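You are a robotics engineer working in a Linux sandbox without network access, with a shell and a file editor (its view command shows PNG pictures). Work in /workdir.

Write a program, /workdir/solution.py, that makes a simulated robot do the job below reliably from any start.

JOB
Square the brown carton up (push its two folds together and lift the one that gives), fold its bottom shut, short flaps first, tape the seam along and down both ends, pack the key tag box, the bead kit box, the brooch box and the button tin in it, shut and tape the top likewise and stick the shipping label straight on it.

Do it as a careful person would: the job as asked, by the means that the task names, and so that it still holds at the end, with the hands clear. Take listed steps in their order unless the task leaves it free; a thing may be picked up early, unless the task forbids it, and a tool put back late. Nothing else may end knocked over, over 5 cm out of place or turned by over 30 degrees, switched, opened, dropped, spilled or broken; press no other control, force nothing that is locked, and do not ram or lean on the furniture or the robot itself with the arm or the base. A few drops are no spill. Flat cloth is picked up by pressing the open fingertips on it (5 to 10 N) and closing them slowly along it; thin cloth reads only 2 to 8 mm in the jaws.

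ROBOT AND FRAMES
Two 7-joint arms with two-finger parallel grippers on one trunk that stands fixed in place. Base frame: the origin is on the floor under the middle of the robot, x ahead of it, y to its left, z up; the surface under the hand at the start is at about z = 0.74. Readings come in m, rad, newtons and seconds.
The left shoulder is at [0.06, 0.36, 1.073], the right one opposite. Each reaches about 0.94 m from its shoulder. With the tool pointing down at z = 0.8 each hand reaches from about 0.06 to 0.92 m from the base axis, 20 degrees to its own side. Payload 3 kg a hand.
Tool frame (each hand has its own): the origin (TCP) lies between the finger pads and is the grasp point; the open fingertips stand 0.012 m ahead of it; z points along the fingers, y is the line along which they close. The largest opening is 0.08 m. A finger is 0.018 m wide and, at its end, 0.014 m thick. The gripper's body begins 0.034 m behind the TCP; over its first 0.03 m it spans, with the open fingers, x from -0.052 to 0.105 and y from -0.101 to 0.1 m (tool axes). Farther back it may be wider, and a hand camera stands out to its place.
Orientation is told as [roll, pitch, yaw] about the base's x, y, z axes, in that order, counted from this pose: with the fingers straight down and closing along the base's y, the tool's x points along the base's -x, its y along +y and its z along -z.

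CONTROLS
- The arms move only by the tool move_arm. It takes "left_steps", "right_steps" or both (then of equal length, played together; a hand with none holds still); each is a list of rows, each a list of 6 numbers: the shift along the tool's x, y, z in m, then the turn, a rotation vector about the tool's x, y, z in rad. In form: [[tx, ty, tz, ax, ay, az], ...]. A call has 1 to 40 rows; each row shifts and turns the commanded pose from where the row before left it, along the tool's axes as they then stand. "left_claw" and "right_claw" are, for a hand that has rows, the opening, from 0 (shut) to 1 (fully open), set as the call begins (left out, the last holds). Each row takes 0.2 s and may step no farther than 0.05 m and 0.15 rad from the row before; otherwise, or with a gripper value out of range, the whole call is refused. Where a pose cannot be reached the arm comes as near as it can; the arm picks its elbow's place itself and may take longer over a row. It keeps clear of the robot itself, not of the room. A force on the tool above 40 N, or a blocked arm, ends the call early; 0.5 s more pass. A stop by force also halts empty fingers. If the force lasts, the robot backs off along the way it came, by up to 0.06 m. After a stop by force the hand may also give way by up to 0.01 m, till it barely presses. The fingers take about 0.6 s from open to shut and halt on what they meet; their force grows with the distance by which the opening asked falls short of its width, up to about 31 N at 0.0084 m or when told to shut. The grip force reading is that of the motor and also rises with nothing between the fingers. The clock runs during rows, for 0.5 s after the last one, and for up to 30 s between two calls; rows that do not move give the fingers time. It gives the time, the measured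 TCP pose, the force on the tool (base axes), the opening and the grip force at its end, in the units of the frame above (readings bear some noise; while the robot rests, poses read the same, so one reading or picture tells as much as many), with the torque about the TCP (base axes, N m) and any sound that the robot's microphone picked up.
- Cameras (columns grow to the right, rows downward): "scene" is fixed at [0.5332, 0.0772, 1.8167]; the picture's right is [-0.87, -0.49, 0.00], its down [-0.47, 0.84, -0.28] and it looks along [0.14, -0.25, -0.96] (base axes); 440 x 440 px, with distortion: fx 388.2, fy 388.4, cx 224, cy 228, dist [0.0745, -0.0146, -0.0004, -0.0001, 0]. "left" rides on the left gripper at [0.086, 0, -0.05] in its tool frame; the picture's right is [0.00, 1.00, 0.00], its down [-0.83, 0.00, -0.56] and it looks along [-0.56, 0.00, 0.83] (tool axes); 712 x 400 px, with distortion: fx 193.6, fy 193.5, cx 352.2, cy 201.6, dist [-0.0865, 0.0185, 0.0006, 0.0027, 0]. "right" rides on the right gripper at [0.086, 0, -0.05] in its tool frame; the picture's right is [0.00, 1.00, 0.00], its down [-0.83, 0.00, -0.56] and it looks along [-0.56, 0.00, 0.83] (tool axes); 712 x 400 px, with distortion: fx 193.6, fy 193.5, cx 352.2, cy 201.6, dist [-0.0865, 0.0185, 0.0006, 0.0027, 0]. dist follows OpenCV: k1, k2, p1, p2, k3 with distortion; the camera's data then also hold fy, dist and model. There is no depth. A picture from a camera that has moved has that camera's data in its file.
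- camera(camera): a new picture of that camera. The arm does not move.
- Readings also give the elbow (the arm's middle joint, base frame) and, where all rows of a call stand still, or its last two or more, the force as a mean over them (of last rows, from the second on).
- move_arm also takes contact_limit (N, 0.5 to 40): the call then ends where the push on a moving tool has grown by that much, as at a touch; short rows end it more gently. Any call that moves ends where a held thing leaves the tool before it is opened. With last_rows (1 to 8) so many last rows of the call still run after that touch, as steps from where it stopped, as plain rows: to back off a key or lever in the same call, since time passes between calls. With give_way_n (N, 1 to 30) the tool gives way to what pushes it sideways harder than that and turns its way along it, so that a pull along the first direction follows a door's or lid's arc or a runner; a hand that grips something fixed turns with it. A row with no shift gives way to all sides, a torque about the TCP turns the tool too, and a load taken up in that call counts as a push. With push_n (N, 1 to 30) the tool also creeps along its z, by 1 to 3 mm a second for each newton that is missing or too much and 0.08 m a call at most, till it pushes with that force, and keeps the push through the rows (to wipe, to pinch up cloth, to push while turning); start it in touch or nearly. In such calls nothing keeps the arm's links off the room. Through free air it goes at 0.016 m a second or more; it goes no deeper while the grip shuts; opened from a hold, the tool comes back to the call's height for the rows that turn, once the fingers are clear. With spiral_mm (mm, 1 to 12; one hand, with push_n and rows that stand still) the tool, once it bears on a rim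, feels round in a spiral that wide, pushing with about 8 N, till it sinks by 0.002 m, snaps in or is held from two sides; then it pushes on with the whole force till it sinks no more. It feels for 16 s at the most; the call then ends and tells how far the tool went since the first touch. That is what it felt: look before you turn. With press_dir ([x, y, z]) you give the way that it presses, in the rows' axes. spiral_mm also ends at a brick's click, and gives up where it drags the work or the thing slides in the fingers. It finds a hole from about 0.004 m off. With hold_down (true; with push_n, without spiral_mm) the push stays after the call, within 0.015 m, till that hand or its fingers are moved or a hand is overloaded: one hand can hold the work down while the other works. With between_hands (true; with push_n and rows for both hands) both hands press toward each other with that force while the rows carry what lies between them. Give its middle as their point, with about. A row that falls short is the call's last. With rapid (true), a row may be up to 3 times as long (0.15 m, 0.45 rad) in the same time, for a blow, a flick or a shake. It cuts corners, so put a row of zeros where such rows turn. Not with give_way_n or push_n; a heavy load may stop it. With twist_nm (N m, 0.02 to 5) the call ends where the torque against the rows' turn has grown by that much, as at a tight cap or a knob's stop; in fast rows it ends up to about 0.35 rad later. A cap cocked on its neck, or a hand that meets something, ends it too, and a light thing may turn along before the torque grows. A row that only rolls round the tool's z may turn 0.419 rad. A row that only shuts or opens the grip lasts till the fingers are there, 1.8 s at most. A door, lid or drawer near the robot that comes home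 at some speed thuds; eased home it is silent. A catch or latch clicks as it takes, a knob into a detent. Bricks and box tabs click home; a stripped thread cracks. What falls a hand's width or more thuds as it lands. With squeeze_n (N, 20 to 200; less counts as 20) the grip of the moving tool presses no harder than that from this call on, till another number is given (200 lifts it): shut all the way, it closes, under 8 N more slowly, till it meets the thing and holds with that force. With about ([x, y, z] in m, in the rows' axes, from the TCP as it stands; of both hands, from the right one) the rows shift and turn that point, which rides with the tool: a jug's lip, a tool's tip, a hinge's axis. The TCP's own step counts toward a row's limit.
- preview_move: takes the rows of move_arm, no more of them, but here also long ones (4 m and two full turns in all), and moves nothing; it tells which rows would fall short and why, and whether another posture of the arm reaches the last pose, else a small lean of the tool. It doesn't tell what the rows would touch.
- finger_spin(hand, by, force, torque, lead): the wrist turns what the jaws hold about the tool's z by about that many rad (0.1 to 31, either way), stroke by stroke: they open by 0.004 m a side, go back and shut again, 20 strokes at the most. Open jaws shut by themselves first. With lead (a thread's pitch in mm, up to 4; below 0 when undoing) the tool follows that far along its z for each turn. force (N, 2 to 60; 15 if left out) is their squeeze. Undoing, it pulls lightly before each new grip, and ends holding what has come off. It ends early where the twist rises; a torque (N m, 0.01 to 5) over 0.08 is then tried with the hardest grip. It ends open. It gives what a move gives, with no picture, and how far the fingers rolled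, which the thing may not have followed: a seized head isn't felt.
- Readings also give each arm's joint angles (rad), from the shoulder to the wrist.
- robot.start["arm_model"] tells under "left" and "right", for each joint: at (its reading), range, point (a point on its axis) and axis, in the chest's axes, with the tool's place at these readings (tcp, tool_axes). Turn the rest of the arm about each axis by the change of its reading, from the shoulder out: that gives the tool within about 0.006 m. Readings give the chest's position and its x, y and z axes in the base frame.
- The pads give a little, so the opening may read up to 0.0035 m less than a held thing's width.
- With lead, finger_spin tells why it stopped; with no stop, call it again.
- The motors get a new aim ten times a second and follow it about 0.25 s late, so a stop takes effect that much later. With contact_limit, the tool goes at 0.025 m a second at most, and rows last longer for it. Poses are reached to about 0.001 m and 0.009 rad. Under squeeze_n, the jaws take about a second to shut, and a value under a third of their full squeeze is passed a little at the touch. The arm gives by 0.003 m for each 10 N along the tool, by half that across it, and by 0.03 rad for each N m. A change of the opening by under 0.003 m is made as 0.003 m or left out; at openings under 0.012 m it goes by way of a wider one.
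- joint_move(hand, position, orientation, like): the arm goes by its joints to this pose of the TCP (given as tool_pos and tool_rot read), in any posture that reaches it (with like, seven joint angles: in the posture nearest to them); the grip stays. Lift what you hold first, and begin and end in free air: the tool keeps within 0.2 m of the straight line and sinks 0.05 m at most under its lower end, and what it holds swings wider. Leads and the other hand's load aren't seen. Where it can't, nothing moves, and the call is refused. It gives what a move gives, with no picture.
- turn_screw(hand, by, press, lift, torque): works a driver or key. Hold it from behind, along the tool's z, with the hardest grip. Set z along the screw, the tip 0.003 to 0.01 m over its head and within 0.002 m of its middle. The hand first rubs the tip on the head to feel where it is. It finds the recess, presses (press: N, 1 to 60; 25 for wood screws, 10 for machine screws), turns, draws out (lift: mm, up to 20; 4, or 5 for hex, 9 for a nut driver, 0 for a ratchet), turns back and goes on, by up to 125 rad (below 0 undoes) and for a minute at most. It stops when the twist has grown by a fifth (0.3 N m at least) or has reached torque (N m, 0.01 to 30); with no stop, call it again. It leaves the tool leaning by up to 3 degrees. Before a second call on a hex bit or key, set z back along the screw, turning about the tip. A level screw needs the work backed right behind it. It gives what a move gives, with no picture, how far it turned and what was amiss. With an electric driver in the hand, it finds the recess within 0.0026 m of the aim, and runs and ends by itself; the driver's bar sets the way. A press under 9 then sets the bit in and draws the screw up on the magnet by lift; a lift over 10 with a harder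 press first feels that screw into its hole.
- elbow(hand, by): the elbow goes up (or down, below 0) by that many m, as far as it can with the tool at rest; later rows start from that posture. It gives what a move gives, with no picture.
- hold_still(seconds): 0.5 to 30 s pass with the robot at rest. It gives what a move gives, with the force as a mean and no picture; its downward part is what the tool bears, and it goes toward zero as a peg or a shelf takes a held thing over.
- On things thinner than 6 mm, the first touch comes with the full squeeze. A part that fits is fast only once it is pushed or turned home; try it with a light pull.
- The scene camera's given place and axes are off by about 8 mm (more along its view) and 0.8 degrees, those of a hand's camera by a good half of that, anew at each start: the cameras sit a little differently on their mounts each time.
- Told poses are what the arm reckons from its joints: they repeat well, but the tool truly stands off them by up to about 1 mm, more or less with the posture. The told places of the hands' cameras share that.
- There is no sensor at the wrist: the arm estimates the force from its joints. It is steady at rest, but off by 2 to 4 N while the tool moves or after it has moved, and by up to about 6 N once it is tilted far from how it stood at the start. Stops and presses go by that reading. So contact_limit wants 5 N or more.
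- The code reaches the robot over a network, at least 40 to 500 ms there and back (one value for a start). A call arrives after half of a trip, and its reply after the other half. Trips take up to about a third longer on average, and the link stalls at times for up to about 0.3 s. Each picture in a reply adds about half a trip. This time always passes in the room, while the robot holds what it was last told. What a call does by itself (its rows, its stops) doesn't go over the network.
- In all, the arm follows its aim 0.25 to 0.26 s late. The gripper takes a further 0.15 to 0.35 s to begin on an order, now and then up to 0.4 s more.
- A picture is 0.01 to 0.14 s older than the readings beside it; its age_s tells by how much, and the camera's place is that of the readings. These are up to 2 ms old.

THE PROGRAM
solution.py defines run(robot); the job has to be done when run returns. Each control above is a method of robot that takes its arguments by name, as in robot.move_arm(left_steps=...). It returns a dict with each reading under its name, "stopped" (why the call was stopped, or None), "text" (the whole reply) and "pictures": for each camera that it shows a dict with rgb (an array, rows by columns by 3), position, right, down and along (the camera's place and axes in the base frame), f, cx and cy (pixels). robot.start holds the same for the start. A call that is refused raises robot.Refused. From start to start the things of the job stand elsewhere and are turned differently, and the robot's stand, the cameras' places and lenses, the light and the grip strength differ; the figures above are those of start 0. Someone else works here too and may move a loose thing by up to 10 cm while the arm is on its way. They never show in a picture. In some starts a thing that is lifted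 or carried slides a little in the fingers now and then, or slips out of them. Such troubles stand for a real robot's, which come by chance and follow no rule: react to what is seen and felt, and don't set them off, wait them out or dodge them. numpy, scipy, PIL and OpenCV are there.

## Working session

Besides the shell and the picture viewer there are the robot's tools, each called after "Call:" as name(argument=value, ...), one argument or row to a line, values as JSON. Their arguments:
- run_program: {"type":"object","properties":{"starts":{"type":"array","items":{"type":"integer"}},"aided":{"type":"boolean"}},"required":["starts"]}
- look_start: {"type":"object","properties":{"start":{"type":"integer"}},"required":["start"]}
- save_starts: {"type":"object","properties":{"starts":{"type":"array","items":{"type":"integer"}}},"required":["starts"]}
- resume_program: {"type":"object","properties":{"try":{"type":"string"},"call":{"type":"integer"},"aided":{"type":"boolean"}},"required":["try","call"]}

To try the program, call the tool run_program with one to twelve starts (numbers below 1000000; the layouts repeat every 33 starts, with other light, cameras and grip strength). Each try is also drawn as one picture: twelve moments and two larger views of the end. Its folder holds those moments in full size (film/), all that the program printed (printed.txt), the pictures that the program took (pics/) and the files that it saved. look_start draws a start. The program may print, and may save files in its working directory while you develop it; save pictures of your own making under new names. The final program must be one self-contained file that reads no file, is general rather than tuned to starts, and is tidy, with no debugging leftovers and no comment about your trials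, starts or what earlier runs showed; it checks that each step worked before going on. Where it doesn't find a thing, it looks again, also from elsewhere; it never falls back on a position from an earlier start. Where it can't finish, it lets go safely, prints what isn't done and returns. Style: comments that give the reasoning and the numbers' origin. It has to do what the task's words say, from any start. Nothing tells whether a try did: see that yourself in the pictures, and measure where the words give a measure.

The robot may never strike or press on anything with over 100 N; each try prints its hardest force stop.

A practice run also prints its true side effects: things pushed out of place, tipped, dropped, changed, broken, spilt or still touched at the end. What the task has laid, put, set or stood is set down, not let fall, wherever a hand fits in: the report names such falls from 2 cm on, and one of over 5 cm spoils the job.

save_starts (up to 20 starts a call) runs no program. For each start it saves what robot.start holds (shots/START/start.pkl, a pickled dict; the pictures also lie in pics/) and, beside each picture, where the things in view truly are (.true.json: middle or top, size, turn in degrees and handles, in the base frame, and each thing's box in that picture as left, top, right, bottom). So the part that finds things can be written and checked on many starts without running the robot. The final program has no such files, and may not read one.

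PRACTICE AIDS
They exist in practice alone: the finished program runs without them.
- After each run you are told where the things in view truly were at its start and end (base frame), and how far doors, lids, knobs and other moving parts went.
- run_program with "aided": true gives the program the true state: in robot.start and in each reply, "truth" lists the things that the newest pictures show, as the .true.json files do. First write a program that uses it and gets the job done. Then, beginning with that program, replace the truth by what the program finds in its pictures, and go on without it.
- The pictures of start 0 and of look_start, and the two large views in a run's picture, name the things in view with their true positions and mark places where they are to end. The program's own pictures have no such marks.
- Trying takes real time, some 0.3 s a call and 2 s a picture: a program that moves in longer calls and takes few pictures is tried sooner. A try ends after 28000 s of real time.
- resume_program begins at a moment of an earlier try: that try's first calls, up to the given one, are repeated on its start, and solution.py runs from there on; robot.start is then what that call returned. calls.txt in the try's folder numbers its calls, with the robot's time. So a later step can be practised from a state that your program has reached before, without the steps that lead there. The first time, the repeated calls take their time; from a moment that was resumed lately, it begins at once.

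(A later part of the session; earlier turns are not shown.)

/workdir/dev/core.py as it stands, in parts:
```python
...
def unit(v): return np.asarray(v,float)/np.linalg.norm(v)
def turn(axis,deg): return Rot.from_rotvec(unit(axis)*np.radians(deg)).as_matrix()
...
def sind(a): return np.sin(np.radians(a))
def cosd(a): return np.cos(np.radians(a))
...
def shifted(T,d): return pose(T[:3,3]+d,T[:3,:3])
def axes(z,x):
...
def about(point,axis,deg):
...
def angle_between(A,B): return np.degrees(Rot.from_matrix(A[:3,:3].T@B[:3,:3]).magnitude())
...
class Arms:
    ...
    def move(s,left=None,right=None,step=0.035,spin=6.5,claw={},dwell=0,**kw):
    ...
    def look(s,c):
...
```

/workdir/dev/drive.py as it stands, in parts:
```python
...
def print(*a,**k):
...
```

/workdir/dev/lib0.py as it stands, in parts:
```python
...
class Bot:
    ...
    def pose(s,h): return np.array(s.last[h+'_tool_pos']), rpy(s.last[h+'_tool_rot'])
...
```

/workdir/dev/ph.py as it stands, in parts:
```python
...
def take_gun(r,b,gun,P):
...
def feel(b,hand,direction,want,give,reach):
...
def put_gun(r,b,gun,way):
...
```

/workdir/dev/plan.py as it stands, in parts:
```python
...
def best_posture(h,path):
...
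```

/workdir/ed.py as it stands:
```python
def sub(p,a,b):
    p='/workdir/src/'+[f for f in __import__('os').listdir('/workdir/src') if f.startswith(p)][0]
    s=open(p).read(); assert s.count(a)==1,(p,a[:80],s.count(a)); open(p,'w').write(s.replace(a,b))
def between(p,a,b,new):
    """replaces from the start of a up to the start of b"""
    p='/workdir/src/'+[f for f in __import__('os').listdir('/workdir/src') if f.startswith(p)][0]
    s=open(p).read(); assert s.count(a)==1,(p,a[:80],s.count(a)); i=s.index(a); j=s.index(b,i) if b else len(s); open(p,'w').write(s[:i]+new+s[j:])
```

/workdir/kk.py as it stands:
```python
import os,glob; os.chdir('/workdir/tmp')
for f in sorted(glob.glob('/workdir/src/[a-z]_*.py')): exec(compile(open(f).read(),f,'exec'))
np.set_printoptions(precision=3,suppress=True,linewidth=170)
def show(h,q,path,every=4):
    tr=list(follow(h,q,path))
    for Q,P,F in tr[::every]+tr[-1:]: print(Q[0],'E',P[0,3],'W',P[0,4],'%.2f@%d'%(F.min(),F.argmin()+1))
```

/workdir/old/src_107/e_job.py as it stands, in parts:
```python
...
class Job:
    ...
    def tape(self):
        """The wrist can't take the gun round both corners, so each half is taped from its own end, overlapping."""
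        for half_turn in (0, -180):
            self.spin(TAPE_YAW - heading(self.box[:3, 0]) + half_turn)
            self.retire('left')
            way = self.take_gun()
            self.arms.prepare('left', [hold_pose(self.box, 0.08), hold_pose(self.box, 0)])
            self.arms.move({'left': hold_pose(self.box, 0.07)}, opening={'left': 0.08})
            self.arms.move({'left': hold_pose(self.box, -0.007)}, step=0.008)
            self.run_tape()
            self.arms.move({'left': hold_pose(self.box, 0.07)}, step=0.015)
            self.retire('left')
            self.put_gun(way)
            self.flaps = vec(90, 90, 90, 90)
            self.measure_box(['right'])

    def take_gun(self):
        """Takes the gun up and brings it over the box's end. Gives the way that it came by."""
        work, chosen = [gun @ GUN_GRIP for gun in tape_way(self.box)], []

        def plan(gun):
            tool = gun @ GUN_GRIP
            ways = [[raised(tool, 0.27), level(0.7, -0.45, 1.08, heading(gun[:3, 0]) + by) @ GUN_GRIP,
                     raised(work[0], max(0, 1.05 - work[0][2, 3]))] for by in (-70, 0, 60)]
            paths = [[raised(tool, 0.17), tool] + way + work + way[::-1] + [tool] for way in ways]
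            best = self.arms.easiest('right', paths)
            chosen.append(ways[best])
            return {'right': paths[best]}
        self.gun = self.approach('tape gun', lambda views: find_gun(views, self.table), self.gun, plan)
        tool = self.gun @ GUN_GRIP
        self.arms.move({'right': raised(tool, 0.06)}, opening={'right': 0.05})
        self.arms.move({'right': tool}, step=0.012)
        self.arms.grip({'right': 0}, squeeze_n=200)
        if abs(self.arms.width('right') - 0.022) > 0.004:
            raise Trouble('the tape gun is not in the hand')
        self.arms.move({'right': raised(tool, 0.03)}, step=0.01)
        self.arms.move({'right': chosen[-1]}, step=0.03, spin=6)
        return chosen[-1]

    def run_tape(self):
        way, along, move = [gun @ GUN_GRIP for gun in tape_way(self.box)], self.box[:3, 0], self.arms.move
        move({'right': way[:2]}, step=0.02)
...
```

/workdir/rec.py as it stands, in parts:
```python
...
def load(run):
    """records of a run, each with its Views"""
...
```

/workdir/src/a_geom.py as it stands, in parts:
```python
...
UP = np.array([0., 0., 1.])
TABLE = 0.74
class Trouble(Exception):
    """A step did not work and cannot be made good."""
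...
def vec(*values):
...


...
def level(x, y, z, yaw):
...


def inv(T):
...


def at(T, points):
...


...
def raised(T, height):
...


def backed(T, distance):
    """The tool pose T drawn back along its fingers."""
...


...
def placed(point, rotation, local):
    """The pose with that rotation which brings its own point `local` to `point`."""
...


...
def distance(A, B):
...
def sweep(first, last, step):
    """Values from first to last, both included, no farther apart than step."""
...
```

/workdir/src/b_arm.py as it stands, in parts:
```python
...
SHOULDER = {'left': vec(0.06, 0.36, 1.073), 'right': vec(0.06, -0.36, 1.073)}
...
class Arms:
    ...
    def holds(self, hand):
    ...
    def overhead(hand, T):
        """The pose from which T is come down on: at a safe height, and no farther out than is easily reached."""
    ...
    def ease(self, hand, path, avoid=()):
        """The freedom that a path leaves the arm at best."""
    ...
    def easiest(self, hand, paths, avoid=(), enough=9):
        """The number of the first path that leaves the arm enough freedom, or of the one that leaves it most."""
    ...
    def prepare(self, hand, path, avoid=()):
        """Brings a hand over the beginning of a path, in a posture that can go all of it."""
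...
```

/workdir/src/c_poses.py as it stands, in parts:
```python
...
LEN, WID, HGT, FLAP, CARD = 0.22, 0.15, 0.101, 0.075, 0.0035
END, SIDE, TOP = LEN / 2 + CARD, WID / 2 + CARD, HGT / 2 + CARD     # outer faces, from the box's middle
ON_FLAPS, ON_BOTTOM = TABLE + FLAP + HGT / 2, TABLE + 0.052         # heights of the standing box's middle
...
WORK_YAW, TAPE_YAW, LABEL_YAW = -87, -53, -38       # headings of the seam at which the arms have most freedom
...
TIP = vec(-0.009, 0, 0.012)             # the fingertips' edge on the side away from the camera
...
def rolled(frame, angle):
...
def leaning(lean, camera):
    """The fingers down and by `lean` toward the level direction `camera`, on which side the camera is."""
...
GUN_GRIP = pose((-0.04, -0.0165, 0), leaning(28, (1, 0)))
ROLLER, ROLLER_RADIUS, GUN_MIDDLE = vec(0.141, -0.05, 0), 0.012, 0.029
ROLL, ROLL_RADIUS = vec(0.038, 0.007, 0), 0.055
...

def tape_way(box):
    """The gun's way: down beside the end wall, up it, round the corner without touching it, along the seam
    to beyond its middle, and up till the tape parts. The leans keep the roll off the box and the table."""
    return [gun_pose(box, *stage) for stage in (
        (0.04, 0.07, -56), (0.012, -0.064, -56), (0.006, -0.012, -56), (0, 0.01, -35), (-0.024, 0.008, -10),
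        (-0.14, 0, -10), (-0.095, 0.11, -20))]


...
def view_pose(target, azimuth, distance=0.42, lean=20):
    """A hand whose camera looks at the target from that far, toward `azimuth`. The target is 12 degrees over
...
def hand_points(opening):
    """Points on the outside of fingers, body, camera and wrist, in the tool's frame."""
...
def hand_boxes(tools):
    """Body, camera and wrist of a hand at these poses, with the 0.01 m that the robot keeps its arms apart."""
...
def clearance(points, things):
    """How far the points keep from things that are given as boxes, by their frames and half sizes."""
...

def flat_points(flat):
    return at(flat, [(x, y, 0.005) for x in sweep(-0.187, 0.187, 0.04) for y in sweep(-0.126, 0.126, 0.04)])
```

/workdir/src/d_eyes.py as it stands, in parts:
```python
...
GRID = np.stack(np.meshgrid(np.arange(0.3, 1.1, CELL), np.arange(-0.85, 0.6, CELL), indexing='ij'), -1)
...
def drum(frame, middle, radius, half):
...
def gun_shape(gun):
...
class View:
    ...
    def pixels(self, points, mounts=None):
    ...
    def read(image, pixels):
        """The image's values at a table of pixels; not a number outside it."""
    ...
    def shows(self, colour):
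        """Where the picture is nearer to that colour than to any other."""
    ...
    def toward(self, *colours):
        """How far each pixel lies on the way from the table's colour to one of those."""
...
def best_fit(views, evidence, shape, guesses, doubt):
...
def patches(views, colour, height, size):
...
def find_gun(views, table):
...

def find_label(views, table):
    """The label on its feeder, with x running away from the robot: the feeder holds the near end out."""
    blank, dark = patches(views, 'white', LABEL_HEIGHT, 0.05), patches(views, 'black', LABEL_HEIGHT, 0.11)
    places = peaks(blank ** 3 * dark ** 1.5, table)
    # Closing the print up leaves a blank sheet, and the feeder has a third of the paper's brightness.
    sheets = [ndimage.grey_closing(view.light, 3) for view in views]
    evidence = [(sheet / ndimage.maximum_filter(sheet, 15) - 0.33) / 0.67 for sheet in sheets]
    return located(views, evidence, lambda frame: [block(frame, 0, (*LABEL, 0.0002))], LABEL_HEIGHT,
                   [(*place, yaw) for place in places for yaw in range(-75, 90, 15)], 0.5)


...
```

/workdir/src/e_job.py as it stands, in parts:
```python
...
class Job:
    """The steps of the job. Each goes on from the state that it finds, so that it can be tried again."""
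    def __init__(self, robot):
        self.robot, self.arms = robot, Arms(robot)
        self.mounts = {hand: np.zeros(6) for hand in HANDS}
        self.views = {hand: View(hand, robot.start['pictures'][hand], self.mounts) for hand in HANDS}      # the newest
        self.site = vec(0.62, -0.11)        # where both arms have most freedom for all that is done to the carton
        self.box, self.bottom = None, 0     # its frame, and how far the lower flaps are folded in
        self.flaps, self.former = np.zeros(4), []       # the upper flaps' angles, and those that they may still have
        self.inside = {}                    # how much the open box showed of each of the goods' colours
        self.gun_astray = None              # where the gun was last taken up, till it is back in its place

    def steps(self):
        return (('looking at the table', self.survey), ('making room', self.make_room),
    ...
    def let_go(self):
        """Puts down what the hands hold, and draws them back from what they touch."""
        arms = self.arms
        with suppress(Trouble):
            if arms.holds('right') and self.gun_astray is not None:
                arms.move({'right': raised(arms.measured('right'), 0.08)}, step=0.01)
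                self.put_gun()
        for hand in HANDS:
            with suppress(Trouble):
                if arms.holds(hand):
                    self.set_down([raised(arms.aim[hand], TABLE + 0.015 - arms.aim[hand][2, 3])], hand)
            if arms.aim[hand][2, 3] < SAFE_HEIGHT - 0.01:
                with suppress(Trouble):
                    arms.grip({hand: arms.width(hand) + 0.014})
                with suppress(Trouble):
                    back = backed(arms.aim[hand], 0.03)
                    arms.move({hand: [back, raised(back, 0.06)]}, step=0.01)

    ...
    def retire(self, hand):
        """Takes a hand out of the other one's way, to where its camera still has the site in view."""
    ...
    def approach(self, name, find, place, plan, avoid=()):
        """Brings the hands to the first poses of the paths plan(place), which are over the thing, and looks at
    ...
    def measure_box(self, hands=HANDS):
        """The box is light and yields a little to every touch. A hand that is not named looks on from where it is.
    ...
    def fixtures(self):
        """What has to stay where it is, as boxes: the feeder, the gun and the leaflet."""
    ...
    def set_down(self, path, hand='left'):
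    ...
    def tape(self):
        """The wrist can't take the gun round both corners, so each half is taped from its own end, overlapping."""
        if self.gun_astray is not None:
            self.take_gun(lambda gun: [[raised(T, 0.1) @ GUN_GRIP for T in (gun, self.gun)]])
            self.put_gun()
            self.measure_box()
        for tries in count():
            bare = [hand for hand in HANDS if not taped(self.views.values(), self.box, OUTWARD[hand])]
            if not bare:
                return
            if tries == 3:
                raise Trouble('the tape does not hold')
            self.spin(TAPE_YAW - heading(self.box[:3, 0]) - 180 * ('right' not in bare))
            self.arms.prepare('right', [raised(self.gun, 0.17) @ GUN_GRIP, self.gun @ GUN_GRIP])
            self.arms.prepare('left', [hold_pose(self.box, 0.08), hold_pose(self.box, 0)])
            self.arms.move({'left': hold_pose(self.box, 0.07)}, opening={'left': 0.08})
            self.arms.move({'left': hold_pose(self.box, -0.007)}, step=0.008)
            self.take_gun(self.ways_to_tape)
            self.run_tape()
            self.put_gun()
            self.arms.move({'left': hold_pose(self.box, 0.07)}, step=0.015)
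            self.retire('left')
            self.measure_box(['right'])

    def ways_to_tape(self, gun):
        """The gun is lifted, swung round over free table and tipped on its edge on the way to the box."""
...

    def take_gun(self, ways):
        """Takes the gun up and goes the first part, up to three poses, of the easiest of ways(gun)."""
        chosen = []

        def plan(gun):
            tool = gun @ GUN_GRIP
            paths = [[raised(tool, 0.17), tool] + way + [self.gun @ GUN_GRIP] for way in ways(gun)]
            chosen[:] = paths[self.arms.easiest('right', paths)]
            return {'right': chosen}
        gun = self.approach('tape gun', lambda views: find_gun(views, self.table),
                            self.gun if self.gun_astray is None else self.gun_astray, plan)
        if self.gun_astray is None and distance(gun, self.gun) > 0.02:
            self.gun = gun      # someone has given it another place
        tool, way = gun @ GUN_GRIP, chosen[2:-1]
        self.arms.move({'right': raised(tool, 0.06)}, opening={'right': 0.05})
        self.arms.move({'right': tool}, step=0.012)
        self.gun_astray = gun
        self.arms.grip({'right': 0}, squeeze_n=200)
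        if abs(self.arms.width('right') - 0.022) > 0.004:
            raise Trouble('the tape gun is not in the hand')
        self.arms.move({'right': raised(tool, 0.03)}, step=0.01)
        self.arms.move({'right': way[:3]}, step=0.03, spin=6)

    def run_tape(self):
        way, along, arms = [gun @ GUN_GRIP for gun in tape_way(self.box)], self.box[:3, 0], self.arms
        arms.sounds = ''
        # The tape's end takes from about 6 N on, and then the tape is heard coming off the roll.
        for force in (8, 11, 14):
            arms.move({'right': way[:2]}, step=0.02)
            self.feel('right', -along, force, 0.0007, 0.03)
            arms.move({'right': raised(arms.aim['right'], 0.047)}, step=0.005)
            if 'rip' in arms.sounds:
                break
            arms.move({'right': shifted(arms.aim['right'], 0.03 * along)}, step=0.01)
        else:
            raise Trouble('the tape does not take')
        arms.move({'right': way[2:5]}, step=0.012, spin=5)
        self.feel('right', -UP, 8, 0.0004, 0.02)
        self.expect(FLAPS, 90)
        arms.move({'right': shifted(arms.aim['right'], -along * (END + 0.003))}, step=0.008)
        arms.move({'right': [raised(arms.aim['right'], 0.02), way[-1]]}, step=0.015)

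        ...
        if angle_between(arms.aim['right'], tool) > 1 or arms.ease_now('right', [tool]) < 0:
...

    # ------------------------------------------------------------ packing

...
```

View /workdir/tmp/a.png

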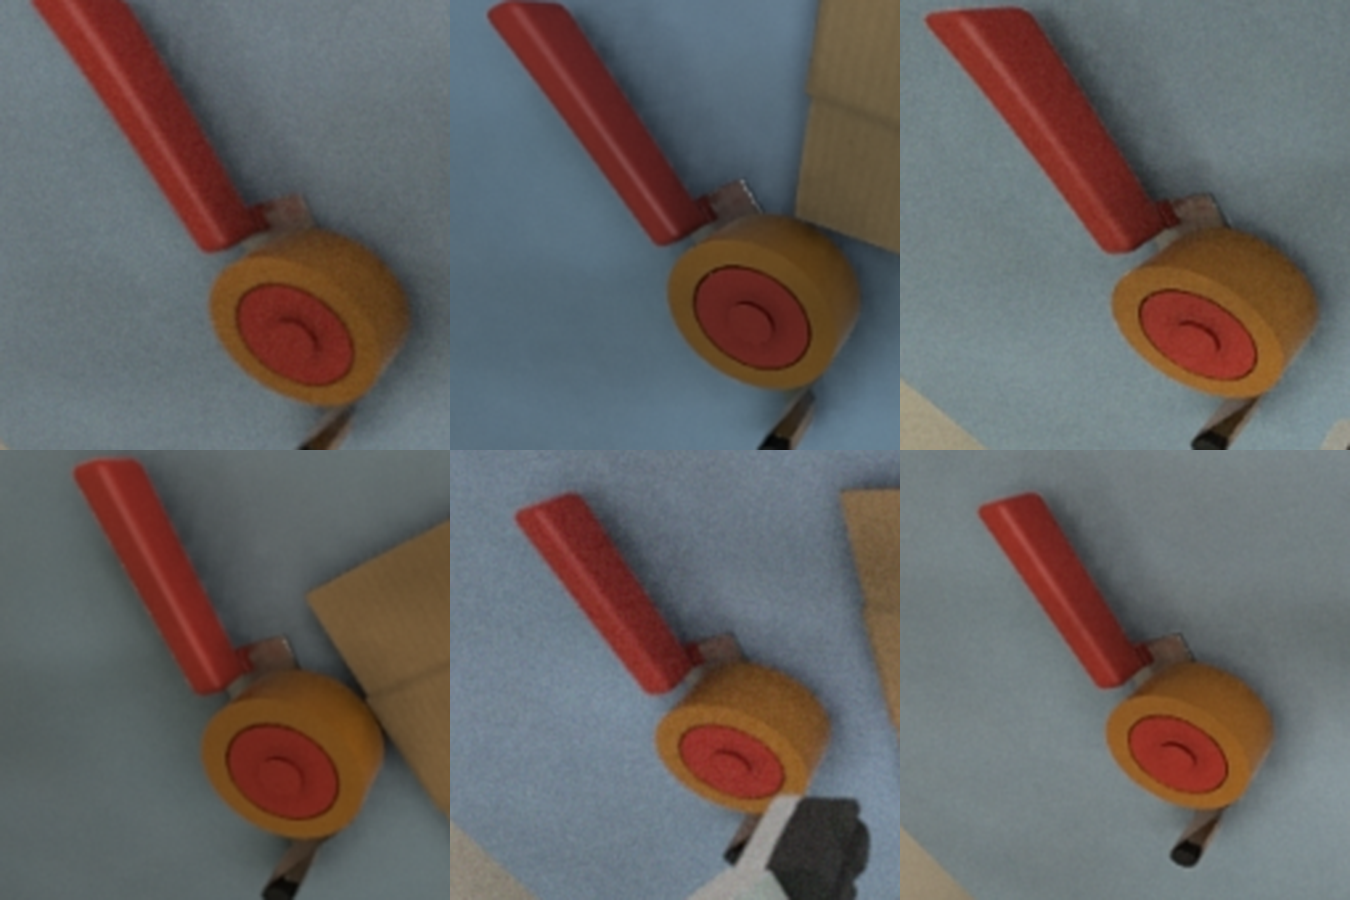

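```bash
cd /workdir && cp -r src old/src_111 && cat > tmp/f1.py <<'E'
exec(open('/workdir/kk.py').read())
import time
def gun_points(gun):
    return np.vstack(gun_shape(gun) + [drum(gun, ROLLER, ROLLER_RADIUS, 0.027)])
def grip_of(x,side,lean,spin): return rolled(pose((x, -0.0165, 0)), side) @ pose(rotation=leaning(lean, (1, 0)) @ turn(UP, spin))
G={k:grip_of(*k) for k in [(x,side,lean,spin) for x in (-0.045,-0.07,-0.1) for side in (0,90,180,270) for lean in (50,28,0,-20) for spin in (0,180)]}
G={k:g for k,g in G.items() if clearance(gun_points(np.eye(4)), hand_boxes([g])) > -0.005}
for side in (0,90,180,270): print(side,[(k[0],k[2],k[3]) for k in G if k[1]==side])
def lay(home,roll,pitch):
    T=home@about(ROLLER,(0,1,0),pitch)@about((0,-0.06*np.sign(roll),-GUN_MIDDLE),(1,0,0),roll)
    return raised(T,TABLE-gun_points(T)[:,2].min())
home=level(0.65,-0.5,TABLE+GUN_MIDDLE,15)
for side in (90,270,180):
  for roll in (40,-40,52,-52,90,-90):
    for pitch in (0,15,30,45):
        T=lay(home,roll,pitch); ok=[]
        for k,g in G.items():
            if k[1]==side and at(T@g,hand_points(0.06))[:,2].min()>TABLE+0.006:
                e=best_posture('right',[raised(T@g,0.2),T@g])[1]
                if e>0.05: ok.append((k[0],k[2],k[3],round(e,2)))
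        if ok:
            print('side',side,'roll',roll,'pitch',pitch,'fall %.3f'%(T[2,3]-home[2,3]),ok[:7])
            if side!=180: break
E
python3 tmp/f1.py | sed 's/np.float64//g' | cut -c1-260
```

```text
0 [(-0.045, 50, 0), (-0.045, 28, 0), (-0.045, 0, 0), (-0.045, 0, 180), (-0.07, 50, 0), (-0.07, 28, 0), (-0.07, 0, 0), (-0.07, 0, 180), (-0.07, -20, 180), (-0.1, 28, 0), (-0.1, 28, 180), (-0.1, 0, 0), (-0.1, 0, 180), (-0.1, -20, 180)]
90 [(-0.045, 50, 0), (-0.045, 28, 0), (-0.045, 0, 0), (-0.045, 0, 180), (-0.07, 50, 0), (-0.07, 28, 0), (-0.07, 0, 0), (-0.07, 0, 180), (-0.07, -20, 180), (-0.1, 28, 0), (-0.1, 28, 180), (-0.1, 0, 0), (-0.1, 0, 180), (-0.1, -20, 180)]
180 [(-0.045, 50, 0), (-0.045, 28, 0), (-0.045, 0, 0), (-0.045, 0, 180), (-0.07, 50, 0), (-0.07, 28, 0), (-0.07, 0, 0), (-0.07, 0, 180), (-0.07, -20, 180), (-0.1, 28, 0), (-0.1, 28, 180), (-0.1, 0, 0), (-0.1, 0, 180), (-0.1, -20, 180)]
270 [(-0.045, 50, 0), (-0.045, 28, 0), (-0.07, 50, 0), (-0.07, 28, 0), (-0.07, 0, 180), (-0.1, 28, 0), (-0.1, 28, 180), (-0.1, 0, 180), (-0.1, -20, 180)]
side 90 roll 40 pitch 30 fall 0.096 [(-0.045, 50, 0, (0.49)), (-0.045, 28, 0, (0.42)), (-0.07, 50, 0, (0.48)), (-0.07, 28, 0, (0.49)), (-0.1, 28, 0, (0.47)), (-0.1, 28, 180, (0.6))]
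side 90 roll -40 pitch 0 fall 0.030 [(-0.045, 0, 0, (0.22)), (-0.045, 0, 180, (0.9)), (-0.07, 0, 0, (0.24)), (-0.07, 0, 180, (0.9)), (-0.07, -20, 180, (0.87)), (-0.1, 0, 0, (0.26)), (-0.1, 0, 180, (0.89))]
side 90 roll 52 pitch 30 fall 0.100 [(-0.045, 50, 0, (0.5)), (-0.07, 50, 0, (0.5)), (-0.07, 28, 0, (0.42)), (-0.1, 28, 0, (0.49)), (-0.1, 28, 180, (0.54))]
side 90 roll -52 pitch 0 fall 0.035 [(-0.045, 50, 0, (0.37)), (-0.045, 28, 0, (0.34)), (-0.045, 0, 0, (0.32)), (-0.045, 0, 180, (0.89)), (-0.07, 50, 0, (0.37)), (-0.07, 28, 0, (0.33)), (-0.07, 0, 0, (0.32))]
side 90 roll 90 pitch 30 fall 0.097 [(-0.045, 50, 0, (0.61)), (-0.07, 50, 0, (0.62))]
side 90 roll -90 pitch 0 fall 0.033 [(-0.045, 50, 0, (0.4)), (-0.045, 28, 0, (0.59)), (-0.045, 0, 0, (0.73)), (-0.045, 0, 180, (0.77)), (-0.07, 50, 0, (0.4)), (-0.07, 28, 0, (0.53)), (-0.07, 0, 0, (0.73))]
side 270 roll 40 pitch 15 fall 0.067 [(-0.045, 50, 0, (0.2)), (-0.045, 28, 0, (0.56)), (-0.07, 50, 0, (0.18)), (-0.07, 28, 0, (0.57)), (-0.07, 0, 180, (0.87)), (-0.1, 28, 0, (0.62)), (-0.1, 28, 180, (0.63))]
side 270 roll -40 pitch 30 fall 0.052 [(-0.07, 28, 0, (0.31)), (-0.1, 28, 0, (0.1)), (-0.1, 28, 180, (0.21))]
side 270 roll 52 pitch 0 fall 0.036 [(-0.07, 0, 180, (0.79)), (-0.1, 0, 180, (0.7)), (-0.1, -20, 180, (0.84))]
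side 270 roll -52 pitch 30 fall 0.054 [(-0.1, 28, 0, (0.2)), (-0.1, 28, 180, (0.2))]
side 270 roll 90 pitch 0 fall 0.033 [(-0.045, 50, 0, (0.55)), (-0.045, 28, 0, (0.49)), (-0.07, 50, 0, (0.75)), (-0.07, 28, 0, (0.49)), (-0.07, 0, 180, (0.89)), (-0.1, 28, 0, (0.61)), (-0.1, 28, 180, (0.73))]
side 270 roll -90 pitch 30 fall 0.051 [(-0.07, 50, 0, (0.25))]
side 180 roll 40 pitch 30 fall 0.096 [(-0.07, 28, 0, (0.25)), (-0.1, 28, 0, (0.21)), (-0.1, 28, 180, (0.2))]
side 180 roll 40 pitch 45 fall 0.118 [(-0.07, 0, 0, (0.45)), (-0.07, 0, 180, (0.45)), (-0.1, 0, 0, (0.4)), (-0.1, 0, 180, (0.38))]
side 180 roll -40 pitch 30 fall 0.052 [(-0.07, 50, 0, (0.45))]
side 180 roll -40 pitch 45 fall 0.073 [(-0.045, 50, 0, (0.57)), (-0.045, 28, 0, (0.6)), (-0.07, 50, 0, (0.63)), (-0.07, 28, 0, (0.63)), (-0.1, 28, 0, (0.61)), (-0.1, 28, 180, (0.66))]
side 180 roll 52 pitch 30 fall 0.100 [(-0.045, 28, 0, (0.26)), (-0.07, 28, 0, (0.21)), (-0.1, 28, 0, (0.15)), (-0.1, 28, 180, (0.15))]
side 180 roll 52 pitch 45 fall 0.121 [(-0.045, 28, 0, (0.1)), (-0.045, 0, 0, (0.55)), (-0.045, 0, 180, (0.54)), (-0.07, 28, 0, (0.07)), (-0.07, 0, 0, (0.57)), (-0.07, 0, 180, (0.54)), (-0.1, 0, 0, (0.49))]
side 180 roll -52 pitch 30 fall 0.054 [(-0.045, 50, 0, (0.38)), (-0.07, 50, 0, (0.4)), (-0.07, 28, 0, (0.37)), (-0.1, 28, 0, (0.39)), (-0.1, 28, 180, (0.55))]
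side 180 roll -52 pitch 45 fall 0.065 [(-0.045, 50, 0, (0.6)), (-0.045, 28, 0, (0.57)), (-0.07, 50, 0, (0.59)), (-0.07, 28, 0, (0.61)), (-0.1, 28, 0, (0.59)), (-0.1, 28, 180, (0.88)), (-0.1, 0, 0, (0.44))]
side 180 roll 90 pitch 15 fall 0.068 [(-0.1, 28, 0, (0.37)), (-0.1, 28, 180, (0.36))]
side 180 roll 90 pitch 30 fall 0.097 [(-0.045, 28, 0, (0.64)), (-0.045, 0, 0, (0.55)), (-0.045, 0, 180, (0.58)), (-0.07, 28, 0, (0.58)), (-0.07, 0, 0, (0.72)), (-0.07, 0, 180, (0.64)), (-0.07, -20, 180, (0.45))]
side 180 roll 90 pitch 45 fall 0.118 [(-0.045, 50, 0, (0.3)), (-0.045, 28, 0, (0.37)), (-0.045, 0, 0, (0.37)), (-0.045, 0, 180, (0.68)), (-0.07, 50, 0, (0.3)), (-0.07, 28, 0, (0.37)), (-0.07, 0, 0, (0.37))]
side 180 roll -90 pitch 15 fall 0.043 [(-0.07, 50, 0, (0.22)), (-0.1, 28, 0, (0.25)), (-0.1, 28, 180, (0.79)), (-0.1, 0, 0, (0.27)), (-0.1, 0, 180, (0.7))]
side 180 roll -90 pitch 30 fall 0.051 [(-0.045, 50, 0, (0.44)), (-0.045, 28, 0, (0.45)), (-0.045, 0, 0, (0.41)), (-0.045, 0, 180, (0.65)), (-0.07, 50, 0, (0.48)), (-0.07, 28, 0, (0.49)), (-0.07, 0, 0, (0.41))]
side 180 roll -90 pitch 45 fall 0.058 [(-0.045, 50, 0, (0.74)), (-0.045, 28, 0, (0.65)), (-0.045, 0, 0, (0.53)), (-0.045, 0, 180, (0.59)), (-0.07, 50, 0, (0.73)), (-0.07, 28, 0, (0.64)), (-0.07, 0, 0, (0.52))]
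```

```bash
cd /workdir && python3 - <<'E'
exec(open('/workdir/ed.py').read())
sub('c','''def tape_way(box):''','''def gun_grips():
    """Grips on the handle from each of its four sides, as far as they keep the hand off the roll."""
    grips = [rolled(pose((x, -0.0165, 0)), side) @ pose(rotation=leaning(lean, (1, 0)) @ turn(UP, spin))
             for x in (-0.045, -0.07) for side in (0, 90, 180, 270) for lean in (0, 28, 50) for spin in (0, 180)]
    return [grip for grip in grips if clearance(gun_points(np.eye(4)), hand_boxes([grip])) > -0.005]


def laying_poses(home):
    """The gun flat at its place, and tipped up from there round the roll's rim and round the roller, for a hand
    that holds it from another side. It would stay on its edge only if it were tipped by more than 65 degrees."""
    tipped = [home @ about(ROLLER, (0, 1, 0), pitch) @ about((0, -0.06 * np.sign(roll), -GUN_MIDDLE), (1, 0, 0), roll)
              for roll in (-40, -52, 40, 52) for pitch in (0, 15, 30, 45)]
    return [home] + [raised(gun, TABLE - gun_points(gun)[:, 2].min()) for gun in tipped]


def tape_way(box):''')
sub('c','''def flat_points(flat):''','''def gun_points(gun):
    return np.vstack(gun_shape(gun) + [drum(gun, ROLLER, ROLLER_RADIUS, 0.027)])


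def flat_points(flat):''')
sub('d','''def find_label(views, table):''','''def find_fallen_gun(views, table):
    """The gun however it lies or stands. The views agree on orange at the roll, and on red along the handle."""
    def frame(numbers):
        return placed(numbers[:3], Rotation.from_euler('ZYX', numbers[3:], degrees=True).as_matrix(), ROLL)

    def redness(numbers):
        handle = at(frame(numbers), [[(x, -0.0165, 0) for x in sweep(-0.145, -0.03, 0.01)]])
        return np.nansum([view.read(red, view.pixels(handle)) for view, red in zip(views, reds)])
    heights = TABLE + sweep(0.03, 0.23, 0.02)
    orange = np.array([patches(views, 'orange', height, 0.08) * table for height in heights])
    layer, *cell = np.unravel_index(orange.argmax(), orange.shape)
    reds = [ndimage.gaussian_filter(1. * view.shows('red'), 4) for view in views]
    guesses = []
    for roll in range(0, 360, 45):
        turns = [np.r_[GRID[tuple(cell)], heights[layer], yaw, pitch, roll]
                 for yaw in range(0, 360, 10) for pitch in range(-60, 61, 15)]
        guesses += sorted(turns, key=redness)[-2:]
    # On this scale the carton's brown stays near 0, so that the gun also stands out before it.
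    numbers, support = best_fit(views, [2 * view.toward('red', 'orange') - 0.7 for view in views],
                                lambda numbers: gun_shape(frame(numbers)), guesses, (0.03, 0.03, 0.03, 20, 20, 20))
    return frame(numbers) if support >= 0.3 else None


def find_label(views, table):''')
sub('e','''        self.gun_astray = None              # where the gun was last taken up, till it is back in its place
''','''        self.gun_state = 'at home'          # or 'in use', or 'astray'
''')
sub('e',"if arms.holds('right') and self.gun_astray is not None:","if arms.holds('right') and self.gun_state == 'in use':")
sub('e','''        if self.gun_astray is not None:
            self.take_gun(lambda gun: [[raised(T, 0.1) @ GUN_GRIP for T in (gun, self.gun)]])
            self.put_gun()
            self.measure_box()
''','''        if self.gun_state != 'at home':
            self.fetch_gun()
            self.measure_box()
''')
sub('e',"self.take_gun(self.ways_to_tape)","self.take_gun()")
between('e','    def take_gun(self, ways):','    def run_tape(self):','''    def take_gun(self):
        """Takes the gun up and brings it over the box's end, by the easiest of the ways."""
        chosen = []

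        def plan(gun):
            tool = gun @ GUN_GRIP
            paths = [[raised(tool, 0.17), tool] + way + [tool] for way in self.ways_to_tape(gun)]
            chosen[:] = paths[self.arms.easiest('right', paths)]
            return {'right': chosen}
        gun = self.approach('tape gun', lambda views: find_gun(views, self.table), self.gun, plan)
        if distance(gun, self.gun) > 0.025:
            self.gun = gun      # someone has given it another place
        self.grip_gun(gun @ GUN_GRIP, 'in use')
        self.arms.move({'right': chosen[2:5]}, step=0.03, spin=6)

    def grip_gun(self, tool, state):
        self.arms.move({'right': backed(tool, 0.06)}, opening={'right': 0.055})
        self.arms.move({'right': tool}, step=0.012)
        self.gun_state = state
        self.arms.grip({'right': 0}, squeeze_n=200)
        if not self.arms.holds('right'):
            raise Trouble('the tape gun is not in the hand')
        self.arms.move({'right': raised(tool, 0.03)}, step=0.01)

''')
sub('e','''        self.gun_astray = None
        arms.move({'right': raised(tool, 0.15)}, opening={'right': 0.05}, step=0.02)
''','''        self.gun_state = 'at home'
        arms.move({'right': raised(tool, 0.15)}, opening={'right': 0.05}, step=0.02)

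    def fetch_gun(self):
        """Brings the gun back from wherever and however it has fallen, till it is seen lying in its place."""
        self.retire('left')
        gun = level(self.front + 0.22, -0.38, TABLE + GUN_MIDDLE, 0)
        for _ in range(5):
            gun = self.locate_gun(gun[:3, 3])
            if distance(gun, self.gun) < 0.015 and angle_between(gun, self.gun) < 10:
                self.gun_state = 'at home'
                return
            path = self.way_home(gun)
            self.arms.prepare('right', path)
            self.arms.move({'right': path[0]})
            self.grip_gun(path[1], 'astray')
            self.arms.move({'right': path[2:-2] + [raised(path[-2], 0.02)]}, step=0.025, spin=6)
            self.set_down([raised(path[-2], -0.015)], 'right')
            self.arms.move({'right': path[-1]}, opening={'right': 0.06}, step=0.01)
            gun = self.gun
        raise Trouble('the tape gun does not come back to its place')

    def locate_gun(self, near):
        """Looks round a place from three sides, and then round the gun if that lies off it, or else farther off."""
        for places in ((near,), ((*self.site, ON_FLAPS),), ((self.front + 0.2, -0.62, TABLE),)):
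            views = [self.look({'right': view_pose(vec(*places[0]), azimuth, 0.46)})[0] for azimuth in (-20, 35, 90)]
            gun = find_fallen_gun(views, self.table)
            if gun is not None:
                return gun
        raise Trouble('the tape gun is not to be seen')

    def way_home(self, gun):
        """The hand's path with the fallen gun: with room for the hand, the flattest laying down and a grip near
        the roll. It is turned over free table."""
        things = self.leaflet + [(raised(self.box, -FLAP), (END, SIDE, TOP + FLAP)), (pose(), (2, 2, TABLE))]

        def drawback(choice):
            grip, laid = choice
            tools = (gun @ grip, backed(gun @ grip, 0.08), laid @ grip)
            lack = 0.006 - clearance(np.vstack([at(T, hand_points(0.06)) for T in tools]), things)
            return 10 * max(lack, 0) + laid[2, 3] - 0.3 * grip[0, 3] + 0.03 * (gun @ grip)[2, 2]

        def path(grip, laid):
            way = [gun, raised(gun, max(0.05, 0.98 - gun[2, 3]))]
            way += [pose((self.front + 0.2, -0.48, 0.98), T[:3, :3]) for T in (gun, laid)] + [raised(laid, 0.08), laid]
            return [backed(gun @ grip, 0.1)] + [T @ grip for T in way] + [backed(laid @ grip, 0.06)]
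        choices = sorted(((grip, laid) for grip in gun_grips() for laid in laying_poses(self.gun)), key=drawback)
        for choice in choices[:40]:
            if drawback(choice) < drawback(choices[0]) + 0.1 and self.arms.ease('right', path(*choice)) > 0.1:
                return path(*choice)
        raise Trouble('the tape gun is out of reach')
''')
E
cat > tmp/f2.py <<'E'
exec(open('/workdir/kk.py').read())
import pickle,time,sys
def job_of(run,step=5):
    S=pickle.load(open('/workdir/runs/%s/state_%02d.pkl'%(run,step),'rb'))
    job=Job.__new__(Job); job.__dict__.update(S['job']); job.arms=Arms.__new__(Arms); job.arms.fixtures=job.fixtures(); return job
def rests(x,y,yaw):
    out={}
    for name,(r,p) in dict(flat=(0,0),over=(180,0),e2=(-90,-20.4),e1=(90,6.7)).items():
        T=pose((x,y,0.8),Rotation.from_euler('ZYX',(yaw,p,r),degrees=True).as_matrix())
        out[name]=raised(T,TABLE+(0.004 if r%180==0 else 0)-gun_points(T)[:,2].min())
    return out
if __name__=='__main__':
  for run in ('111_start13','111_start18'):
    job=job_of(run); job.box=level(*job.site,ON_FLAPS,TAPE_YAW); print(run,job.front,job.gun[:3,3],[at(F,(-.15,0,-.2)) for F,h in job.leaflet])
    for x,y in ((0.79,-0.44),(0.65,-0.4)):
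      for yaw in range(-180,180,45):
        line=''
        for name,gun in rests(x,y,yaw).items():
            t=time.time()
            try:
                P=job.way_home(gun); g=inv(gun)@P[1]; laid=P[-2]@inv(g); line+=' %s f%.3f x%.3f'%(name,laid[2,3]-job.gun[2,3],g[0,3])
            except Trouble: line+=' %s NONE         '%name
            line+=' (%.0fs)'%(time.time()-t)
        print(x,y,'%4d'%yaw,line,flush=True)
E
timeout 550 python3 tmp/f2.py
```

```text
111_start13 0.42 [ 0.637 -0.556  0.769] [array([ 0.95, -0.28,  0.74])]
0.79 -0.44 -180  flat NONE          (3s) over NONE          (2s) e2 NONE          (2s) e1 NONE          (2s)
0.79 -0.44 -135  flat f0.000 x-0.045 (1s) over NONE          (2s) e2 NONE          (3s) e1 f0.036 x-0.070 (1s)
0.79 -0.44  -90  flat f0.000 x-0.045 (1s) over f0.054 x-0.070 (1s) e2 f0.030 x-0.045 (1s) e1 f0.036 x-0.070 (1s)
0.79 -0.44  -45  flat f0.000 x-0.045 (1s) over f0.054 x-0.070 (1s) e2 f0.030 x-0.045 (1s) e1 f0.036 x-0.070 (1s)
0.79 -0.44    0  flat f0.000 x-0.045 (1s) over f0.065 x-0.045 (1s) e2 f0.030 x-0.045 (1s) e1 f0.036 x-0.070 (1s)
0.79 -0.44   45  flat f0.000 x-0.045 (1s) over f0.121 x-0.045 (2s) e2 f0.030 x-0.045 (1s) e1 f0.036 x-0.070 (1s)
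0.79 -0.44   90  flat f0.000 x-0.045 (1s) over f0.121 x-0.045 (2s) e2 f0.030 x-0.045 (1s) e1 f0.036 x-0.070 (1s)
0.79 -0.44  135  flat NONE          (3s) over NONE          (3s) e2 NONE          (3s) e1 f0.036 x-0.070 (1s)
0.65 -0.4 -180  flat f0.000 x-0.045 (1s) over f0.065 x-0.045 (1s) e2 f0.030 x-0.045 (1s) e1 f0.036 x-0.070 (1s)
0.65 -0.4 -135  flat f0.000 x-0.045 (1s) over f0.054 x-0.070 (1s) e2 f0.030 x-0.045 (1s) e1 f0.036 x-0.070 (1s)
0.65 -0.4  -90  flat f0.000 x-0.045 (1s) over f0.054 x-0.045 (1s) e2 f0.030 x-0.045 (1s) e1 f0.036 x-0.070 (1s)
0.65 -0.4  -45  flat f0.000 x-0.045 (1s) over f0.065 x-0.045 (1s) e2 f0.030 x-0.045 (1s) e1 f0.036 x-0.070 (1s)
0.65 -0.4    0  flat f0.000 x-0.045 (1s) over f0.118 x-0.070 (2s) e2 f0.030 x-0.045 (1s) e1 f0.036 x-0.070 (1s)
0.65 -0.4   45  flat f0.000 x-0.045 (1s) over f0.118 x-0.070 (2s) e2 f0.030 x-0.045 (1s) e1 f0.036 x-0.070 (1s)
0.65 -0.4   90  flat f0.000 x-0.045 (1s) over f0.121 x-0.045 (2s) e2 f0.030 x-0.045 (1s) e1 f0.036 x-0.070 (1s)
0.65 -0.4  135  flat f0.000 x-0.045 (1s) over f0.054 x-0.070 (1s) e2 f0.030 x-0.045 (1s) e1 f0.036 x-0.070 (1s)
111_start18 0.42 [ 0.638 -0.455  0.769] [array([ 0.81 , -0.102,  0.74 ])]
0.79 -0.44 -180  flat NONE          (2s) over NONE          (4s) e2 NONE          (4s) e1 NONE          (4s)
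0.79 -0.44 -135  flat f0.000 x-0.045 (1s) over f0.065 x-0.045 (1s) e2 NONE          (2s) e1 f0.030 x-0.070 (1s)
0.79 -0.44  -90  flat f0.000 x-0.045 (1s) over f0.065 x-0.045 (1s) e2 f0.030 x-0.045 (1s) e1 NONE          (3s)
0.79 -0.44  -45  flat f0.000 x-0.070 (1s) over f0.054 x-0.070 (1s) e2 f0.030 x-0.070 (1s) e1 f0.052 x-0.070 (1s)
0.79 -0.44    0  flat f0.000 x-0.045 (1s) over f0.065 x-0.045 (1s) e2 f0.030 x-0.045 (1s) e1 f0.036 x-0.070 (1s)
0.79 -0.44   45  flat f0.000 x-0.045 (1s) over f0.121 x-0.045 (2s) e2 f0.030 x-0.045 (1s) e1 f0.036 x-0.070 (1s)
0.79 -0.44   90  flat f0.000 x-0.045 (1s) over f0.121 x-0.045 (2s) e2 f0.030 x-0.045 (1s) e1 f0.036 x-0.070 (1s)
0.79 -0.44  135  flat NONE          (3s) over NONE          (3s) e2 NONE          (3s) e1 f0.036 x-0.070 (2s)
0.65 -0.4 -180  flat f0.000 x-0.045 (1s) over f0.065 x-0.045 (1s) e2 f0.030 x-0.045 (1s) e1 f0.036 x-0.070 (1s)
0.65 -0.4 -135  flat f0.000 x-0.045 (1s) over f0.065 x-0.045 (1s) e2 f0.030 x-0.045 (1s) e1 f0.036 x-0.070 (1s)
0.65 -0.4  -90  flat f0.000 x-0.045 (1s) over f0.065 x-0.045 (1s) e2 f0.030 x-0.045 (1s) e1 f0.036 x-0.070 (1s)
0.65 -0.4  -45  flat f0.000 x-0.045 (1s) over f0.065 x-0.045 (1s) e2 f0.030 x-0.045 (1s) e1 f0.036 x-0.070 (1s)
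0.65 -0.4    0  flat f0.000 x-0.045 (1s) over f0.121 x-0.045 (2s) e2 f0.030 x-0.045 (1s) e1 f0.036 x-0.070 (1s)
0.65 -0.4   45  flat f0.000 x-0.045 (1s) over f0.118 x-0.070 (2s) e2 f0.030 x-0.045 (1s) e1 f0.036 x-0.070 (1s)
0.65 -0.4   90  flat f0.000 x-0.045 (1s) over f0.121 x-0.045 (2s) e2 f0.030 x-0.045 (1s) e1 f0.036 x-0.070 (1s)
0.65 -0.4  135  flat f0.000 x-0.045 (1s) over f0.054 x-0.070 (1s) e2 f0.030 x-0.045 (1s) e1 f0.036 x-0.070 (1s)
```

```bash
cd /workdir && python3 - <<'E'
exec(open('/workdir/ed.py').read())
between('c','def gun_grips():','def laying_poses','''def gun_grips():
    """Grips on the handle from its four sides and on the roll's faces, as far as they keep the hand off the gun."""
    grips = [rolled(pose((x, -0.0165, 0)), side) @ pose(rotation=leaning(lean, (1, 0)))
             for x in (-0.045, -0.07) for side in (0, 90, 180, 270) for lean in (-20, 0, 28, 50)]
    grips += [pose(ROLL - 0.036 * vec(cosd(way), sind(way), 0), axes((cosd(way), sind(way), 0), (-sind(way), cosd(way), 0)))
              for way in range(0, 360, 20)]
    return [grip for plain in grips for grip in (plain, plain @ level(0, 0, 0, 180))
            if clearance(gun_points(np.eye(4)), hand_boxes([grip])) > -0.005]


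''')
sub('e','''opening={'right': 0.055})
        self.arms.move({'right': tool}, step=0.012)''','''opening={'right': 0.08})
        self.arms.move({'right': tool}, step=0.012)''')
between('e','    def fetch_gun(self):','    # ------------------------------------------------------------ packing','''    def fetch_gun(self):
        """Brings the gun back from wherever and however it has fallen, till it is seen lying in its place."""
        arms, turning = self.arms, vec(self.front + 0.2, -0.48, 0.98)       # there it swings round clear of all
        near = at(self.box, (0.3, 0, 0))[:2]
        self.retire('left')
        for _ in range(6):
            gun = self.locate_gun([near, self.gun[:2, 3], self.site])
            if distance(gun, self.gun) < 0.015 and angle_between(gun, self.gun) < 10:
                self.gun_state = 'at home'
                return
            path, near = self.way_home(gun, turning), self.gun[:2, 3]
            if path is None:
                self.rake(gun, unit((turning - gun[:3, 3]) * (1, 1, 0)))
                continue
            arms.prepare('right', path)
            arms.move({'right': path[0]})
            self.grip_gun(path[1], 'astray')
            arms.move({'right': path[2:-2] + [raised(path[-2], 0.02)]}, step=0.025, spin=6)
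            self.set_down([raised(path[-2], -0.015)], 'right')
            arms.move({'right': path[-1]}, opening={'right': 0.08}, step=0.01)
        raise Trouble('the tape gun does not come back to its place')

    def locate_gun(self, places):
        for place in places:
            views = [self.look({'right': view_pose(vec(*place, TABLE + 0.04), azimuth, 0.46)})[0] for azimuth in (-20, 35, 90)]
            gun = find_fallen_gun(views, self.table)
            if gun is not None:
                return gun
        raise Trouble('the tape gun is not to be seen')

    def way_home(self, gun, turning):
        """The hand's path with the fallen gun, if there is one. Sought are room for the hand, a flat laying down,
        a grip near the roll's middle and an upright hand."""
        things = self.leaflet + [(raised(self.box, -FLAP), (END, SIDE, TOP + FLAP)), (pose(), (2, 2, TABLE))]
        points, choices, homes = hand_points(0.08), [], laying_poses(self.gun)
        for grip in gun_grips():
            tool = gun @ grip
            for laid in homes:
                if clearance(np.vstack([at(T, points) for T in (tool, backed(tool, 0.06), laid @ grip)]), things) > 0.003:
                    way = [pose(turning, T[:3, :3]) for T in (gun, laid)] + [raised(laid, 0.08), laid]
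                    path = [backed(tool, 0.08), tool, raised(tool, 0.04), self.arms.overhead('right', tool)]
                    choices.append((laid[2, 3] + 0.3 * np.linalg.norm(grip[:3, 3] - ROLL) + 0.03 * tool[2, 2],
                                    path + [T @ grip for T in way] + [backed(laid @ grip, 0.06)]))
        choices.sort(key=lambda choice: choice[0])
        return next((path for _, path in choices[:150] if self.arms.ease('right', path) > 0.1), None)

    def rake(self, gun, way):
        """Draws the gun nearer by pressing on its roll. A leaning hand reaches 0.13 m farther than an upright one."""
        top = vec(*at(gun, ROLL)[:2], gun_shape(gun)[1][:, 2].max())
        touch = placed(top, leaning(40, unit((top - SHOULDER['right'])[:2])), TIP)
        path = [shifted(touch, 0.06 * (UP + way)), raised(touch, 0.02), raised(touch, 0.005)]
        self.arms.prepare('right', path + [shifted(touch, 0.1 * way)])
        self.arms.move({'right': path}, opening={'right': 0.03}, step=0.015)
        self.feel('right', -UP, 10, 0.0004, 0.025)
        nearer = shifted(self.arms.aim['right'], 0.1 * way)
        self.arms.move({'right': [nearer, raised(nearer, 0.05)]}, step=0.008)

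''')
E
cat > tmp/f3.py <<'E'
exec(open('/workdir/tmp/f2.py').read().split("if __name__")[0])
print(len(gun_grips()))
for run in ('111_start13','111_start18'):
    job=job_of(run); job.box=level(*job.site,ON_FLAPS,TAPE_YAW); print(run)
    for x,y in ((0.79,-0.44),(0.86,-0.43)) if '13' in run else ((0.79,-0.36),):
      for yaw in (90,131,160,180,-135):
        line=''
        for name,gun in rests(x,y,yaw).items():
            t=time.time()
            P=job.way_home(gun,vec(job.front+0.2,-0.48,0.98))
            if P: g=inv(gun)@P[1]; laid=P[-2]@inv(g); line+=' %s f%.3f x%.3f'%(name,laid[2,3]-job.gun[2,3],g[0,3])
            else: line+=' %s NONE         '%name
            line+=' (%.0fs)'%(time.time()-t)
        print(x,y,'%4d'%yaw,line,flush=True)
E
timeout 550 python3 tmp/f3.py
```

```text
54
111_start13
0.79 -0.44   90  flat f0.000 x-0.045 (0s) over f0.121 x-0.045 (2s) e2 f0.030 x0.032 (0s) e1 f0.032 x0.032 (0s)
0.79 -0.44  131  flat f0.000 x-0.045 (0s) over NONE          (3s) e2 f0.035 x0.044 (1s) e1 f0.032 x0.032 (0s)
0.79 -0.44  160  flat f0.000 x-0.045 (0s) over NONE          (2s) e2 f0.035 x0.044 (1s) e1 f0.032 x0.032 (0s)
0.79 -0.44  180  flat f0.000 x-0.045 (0s) over NONE          (1s) e2 f0.035 x0.044 (1s) e1 f0.032 x0.032 (0s)
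0.79 -0.44 -135  flat f0.000 x-0.045 (0s) over NONE          (1s) e2 f0.035 x0.044 (1s) e1 f0.032 x0.032 (0s)
0.86 -0.43   90  flat NONE          (1s) over f0.121 x-0.045 (2s) e2 NONE          (9s) e1 NONE          (9s)
0.86 -0.43  131  flat NONE          (0s) over NONE          (0s) e2 NONE          (2s) e1 f0.032 x0.032 (0s)
0.86 -0.43  160  flat NONE          (0s) over NONE          (0s) e2 NONE          (2s) e1 f0.032 x0.032 (0s)
0.86 -0.43  180  flat NONE          (1s) over NONE          (0s) e2 NONE          (1s) e1 f0.032 x0.032 (0s)
0.86 -0.43 -135  flat NONE          (0s) over NONE          (0s) e2 NONE          (2s) e1 f0.032 x0.032 (0s)
111_start18
0.79 -0.36   90  flat f0.000 x-0.070 (0s) over f0.121 x-0.070 (1s) e2 f0.030 x-0.070 (0s) e1 f0.121 x-0.070 (1s)
0.79 -0.36  131  flat NONE          (0s) over NONE          (0s) e2 NONE          (0s) e1 f0.032 x0.044 (0s)
0.79 -0.36  160  flat NONE          (0s) over NONE          (0s) e2 NONE          (0s) e1 f0.032 x0.044 (0s)
0.79 -0.36  180  flat NONE          (0s) over NONE          (0s) e2 NONE          (0s) e1 f0.032 x0.044 (0s)
0.79 -0.36 -135  flat NONE          (0s) over NONE          (0s) e2 NONE          (0s) e1 f0.032 x0.032 (0s)
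```

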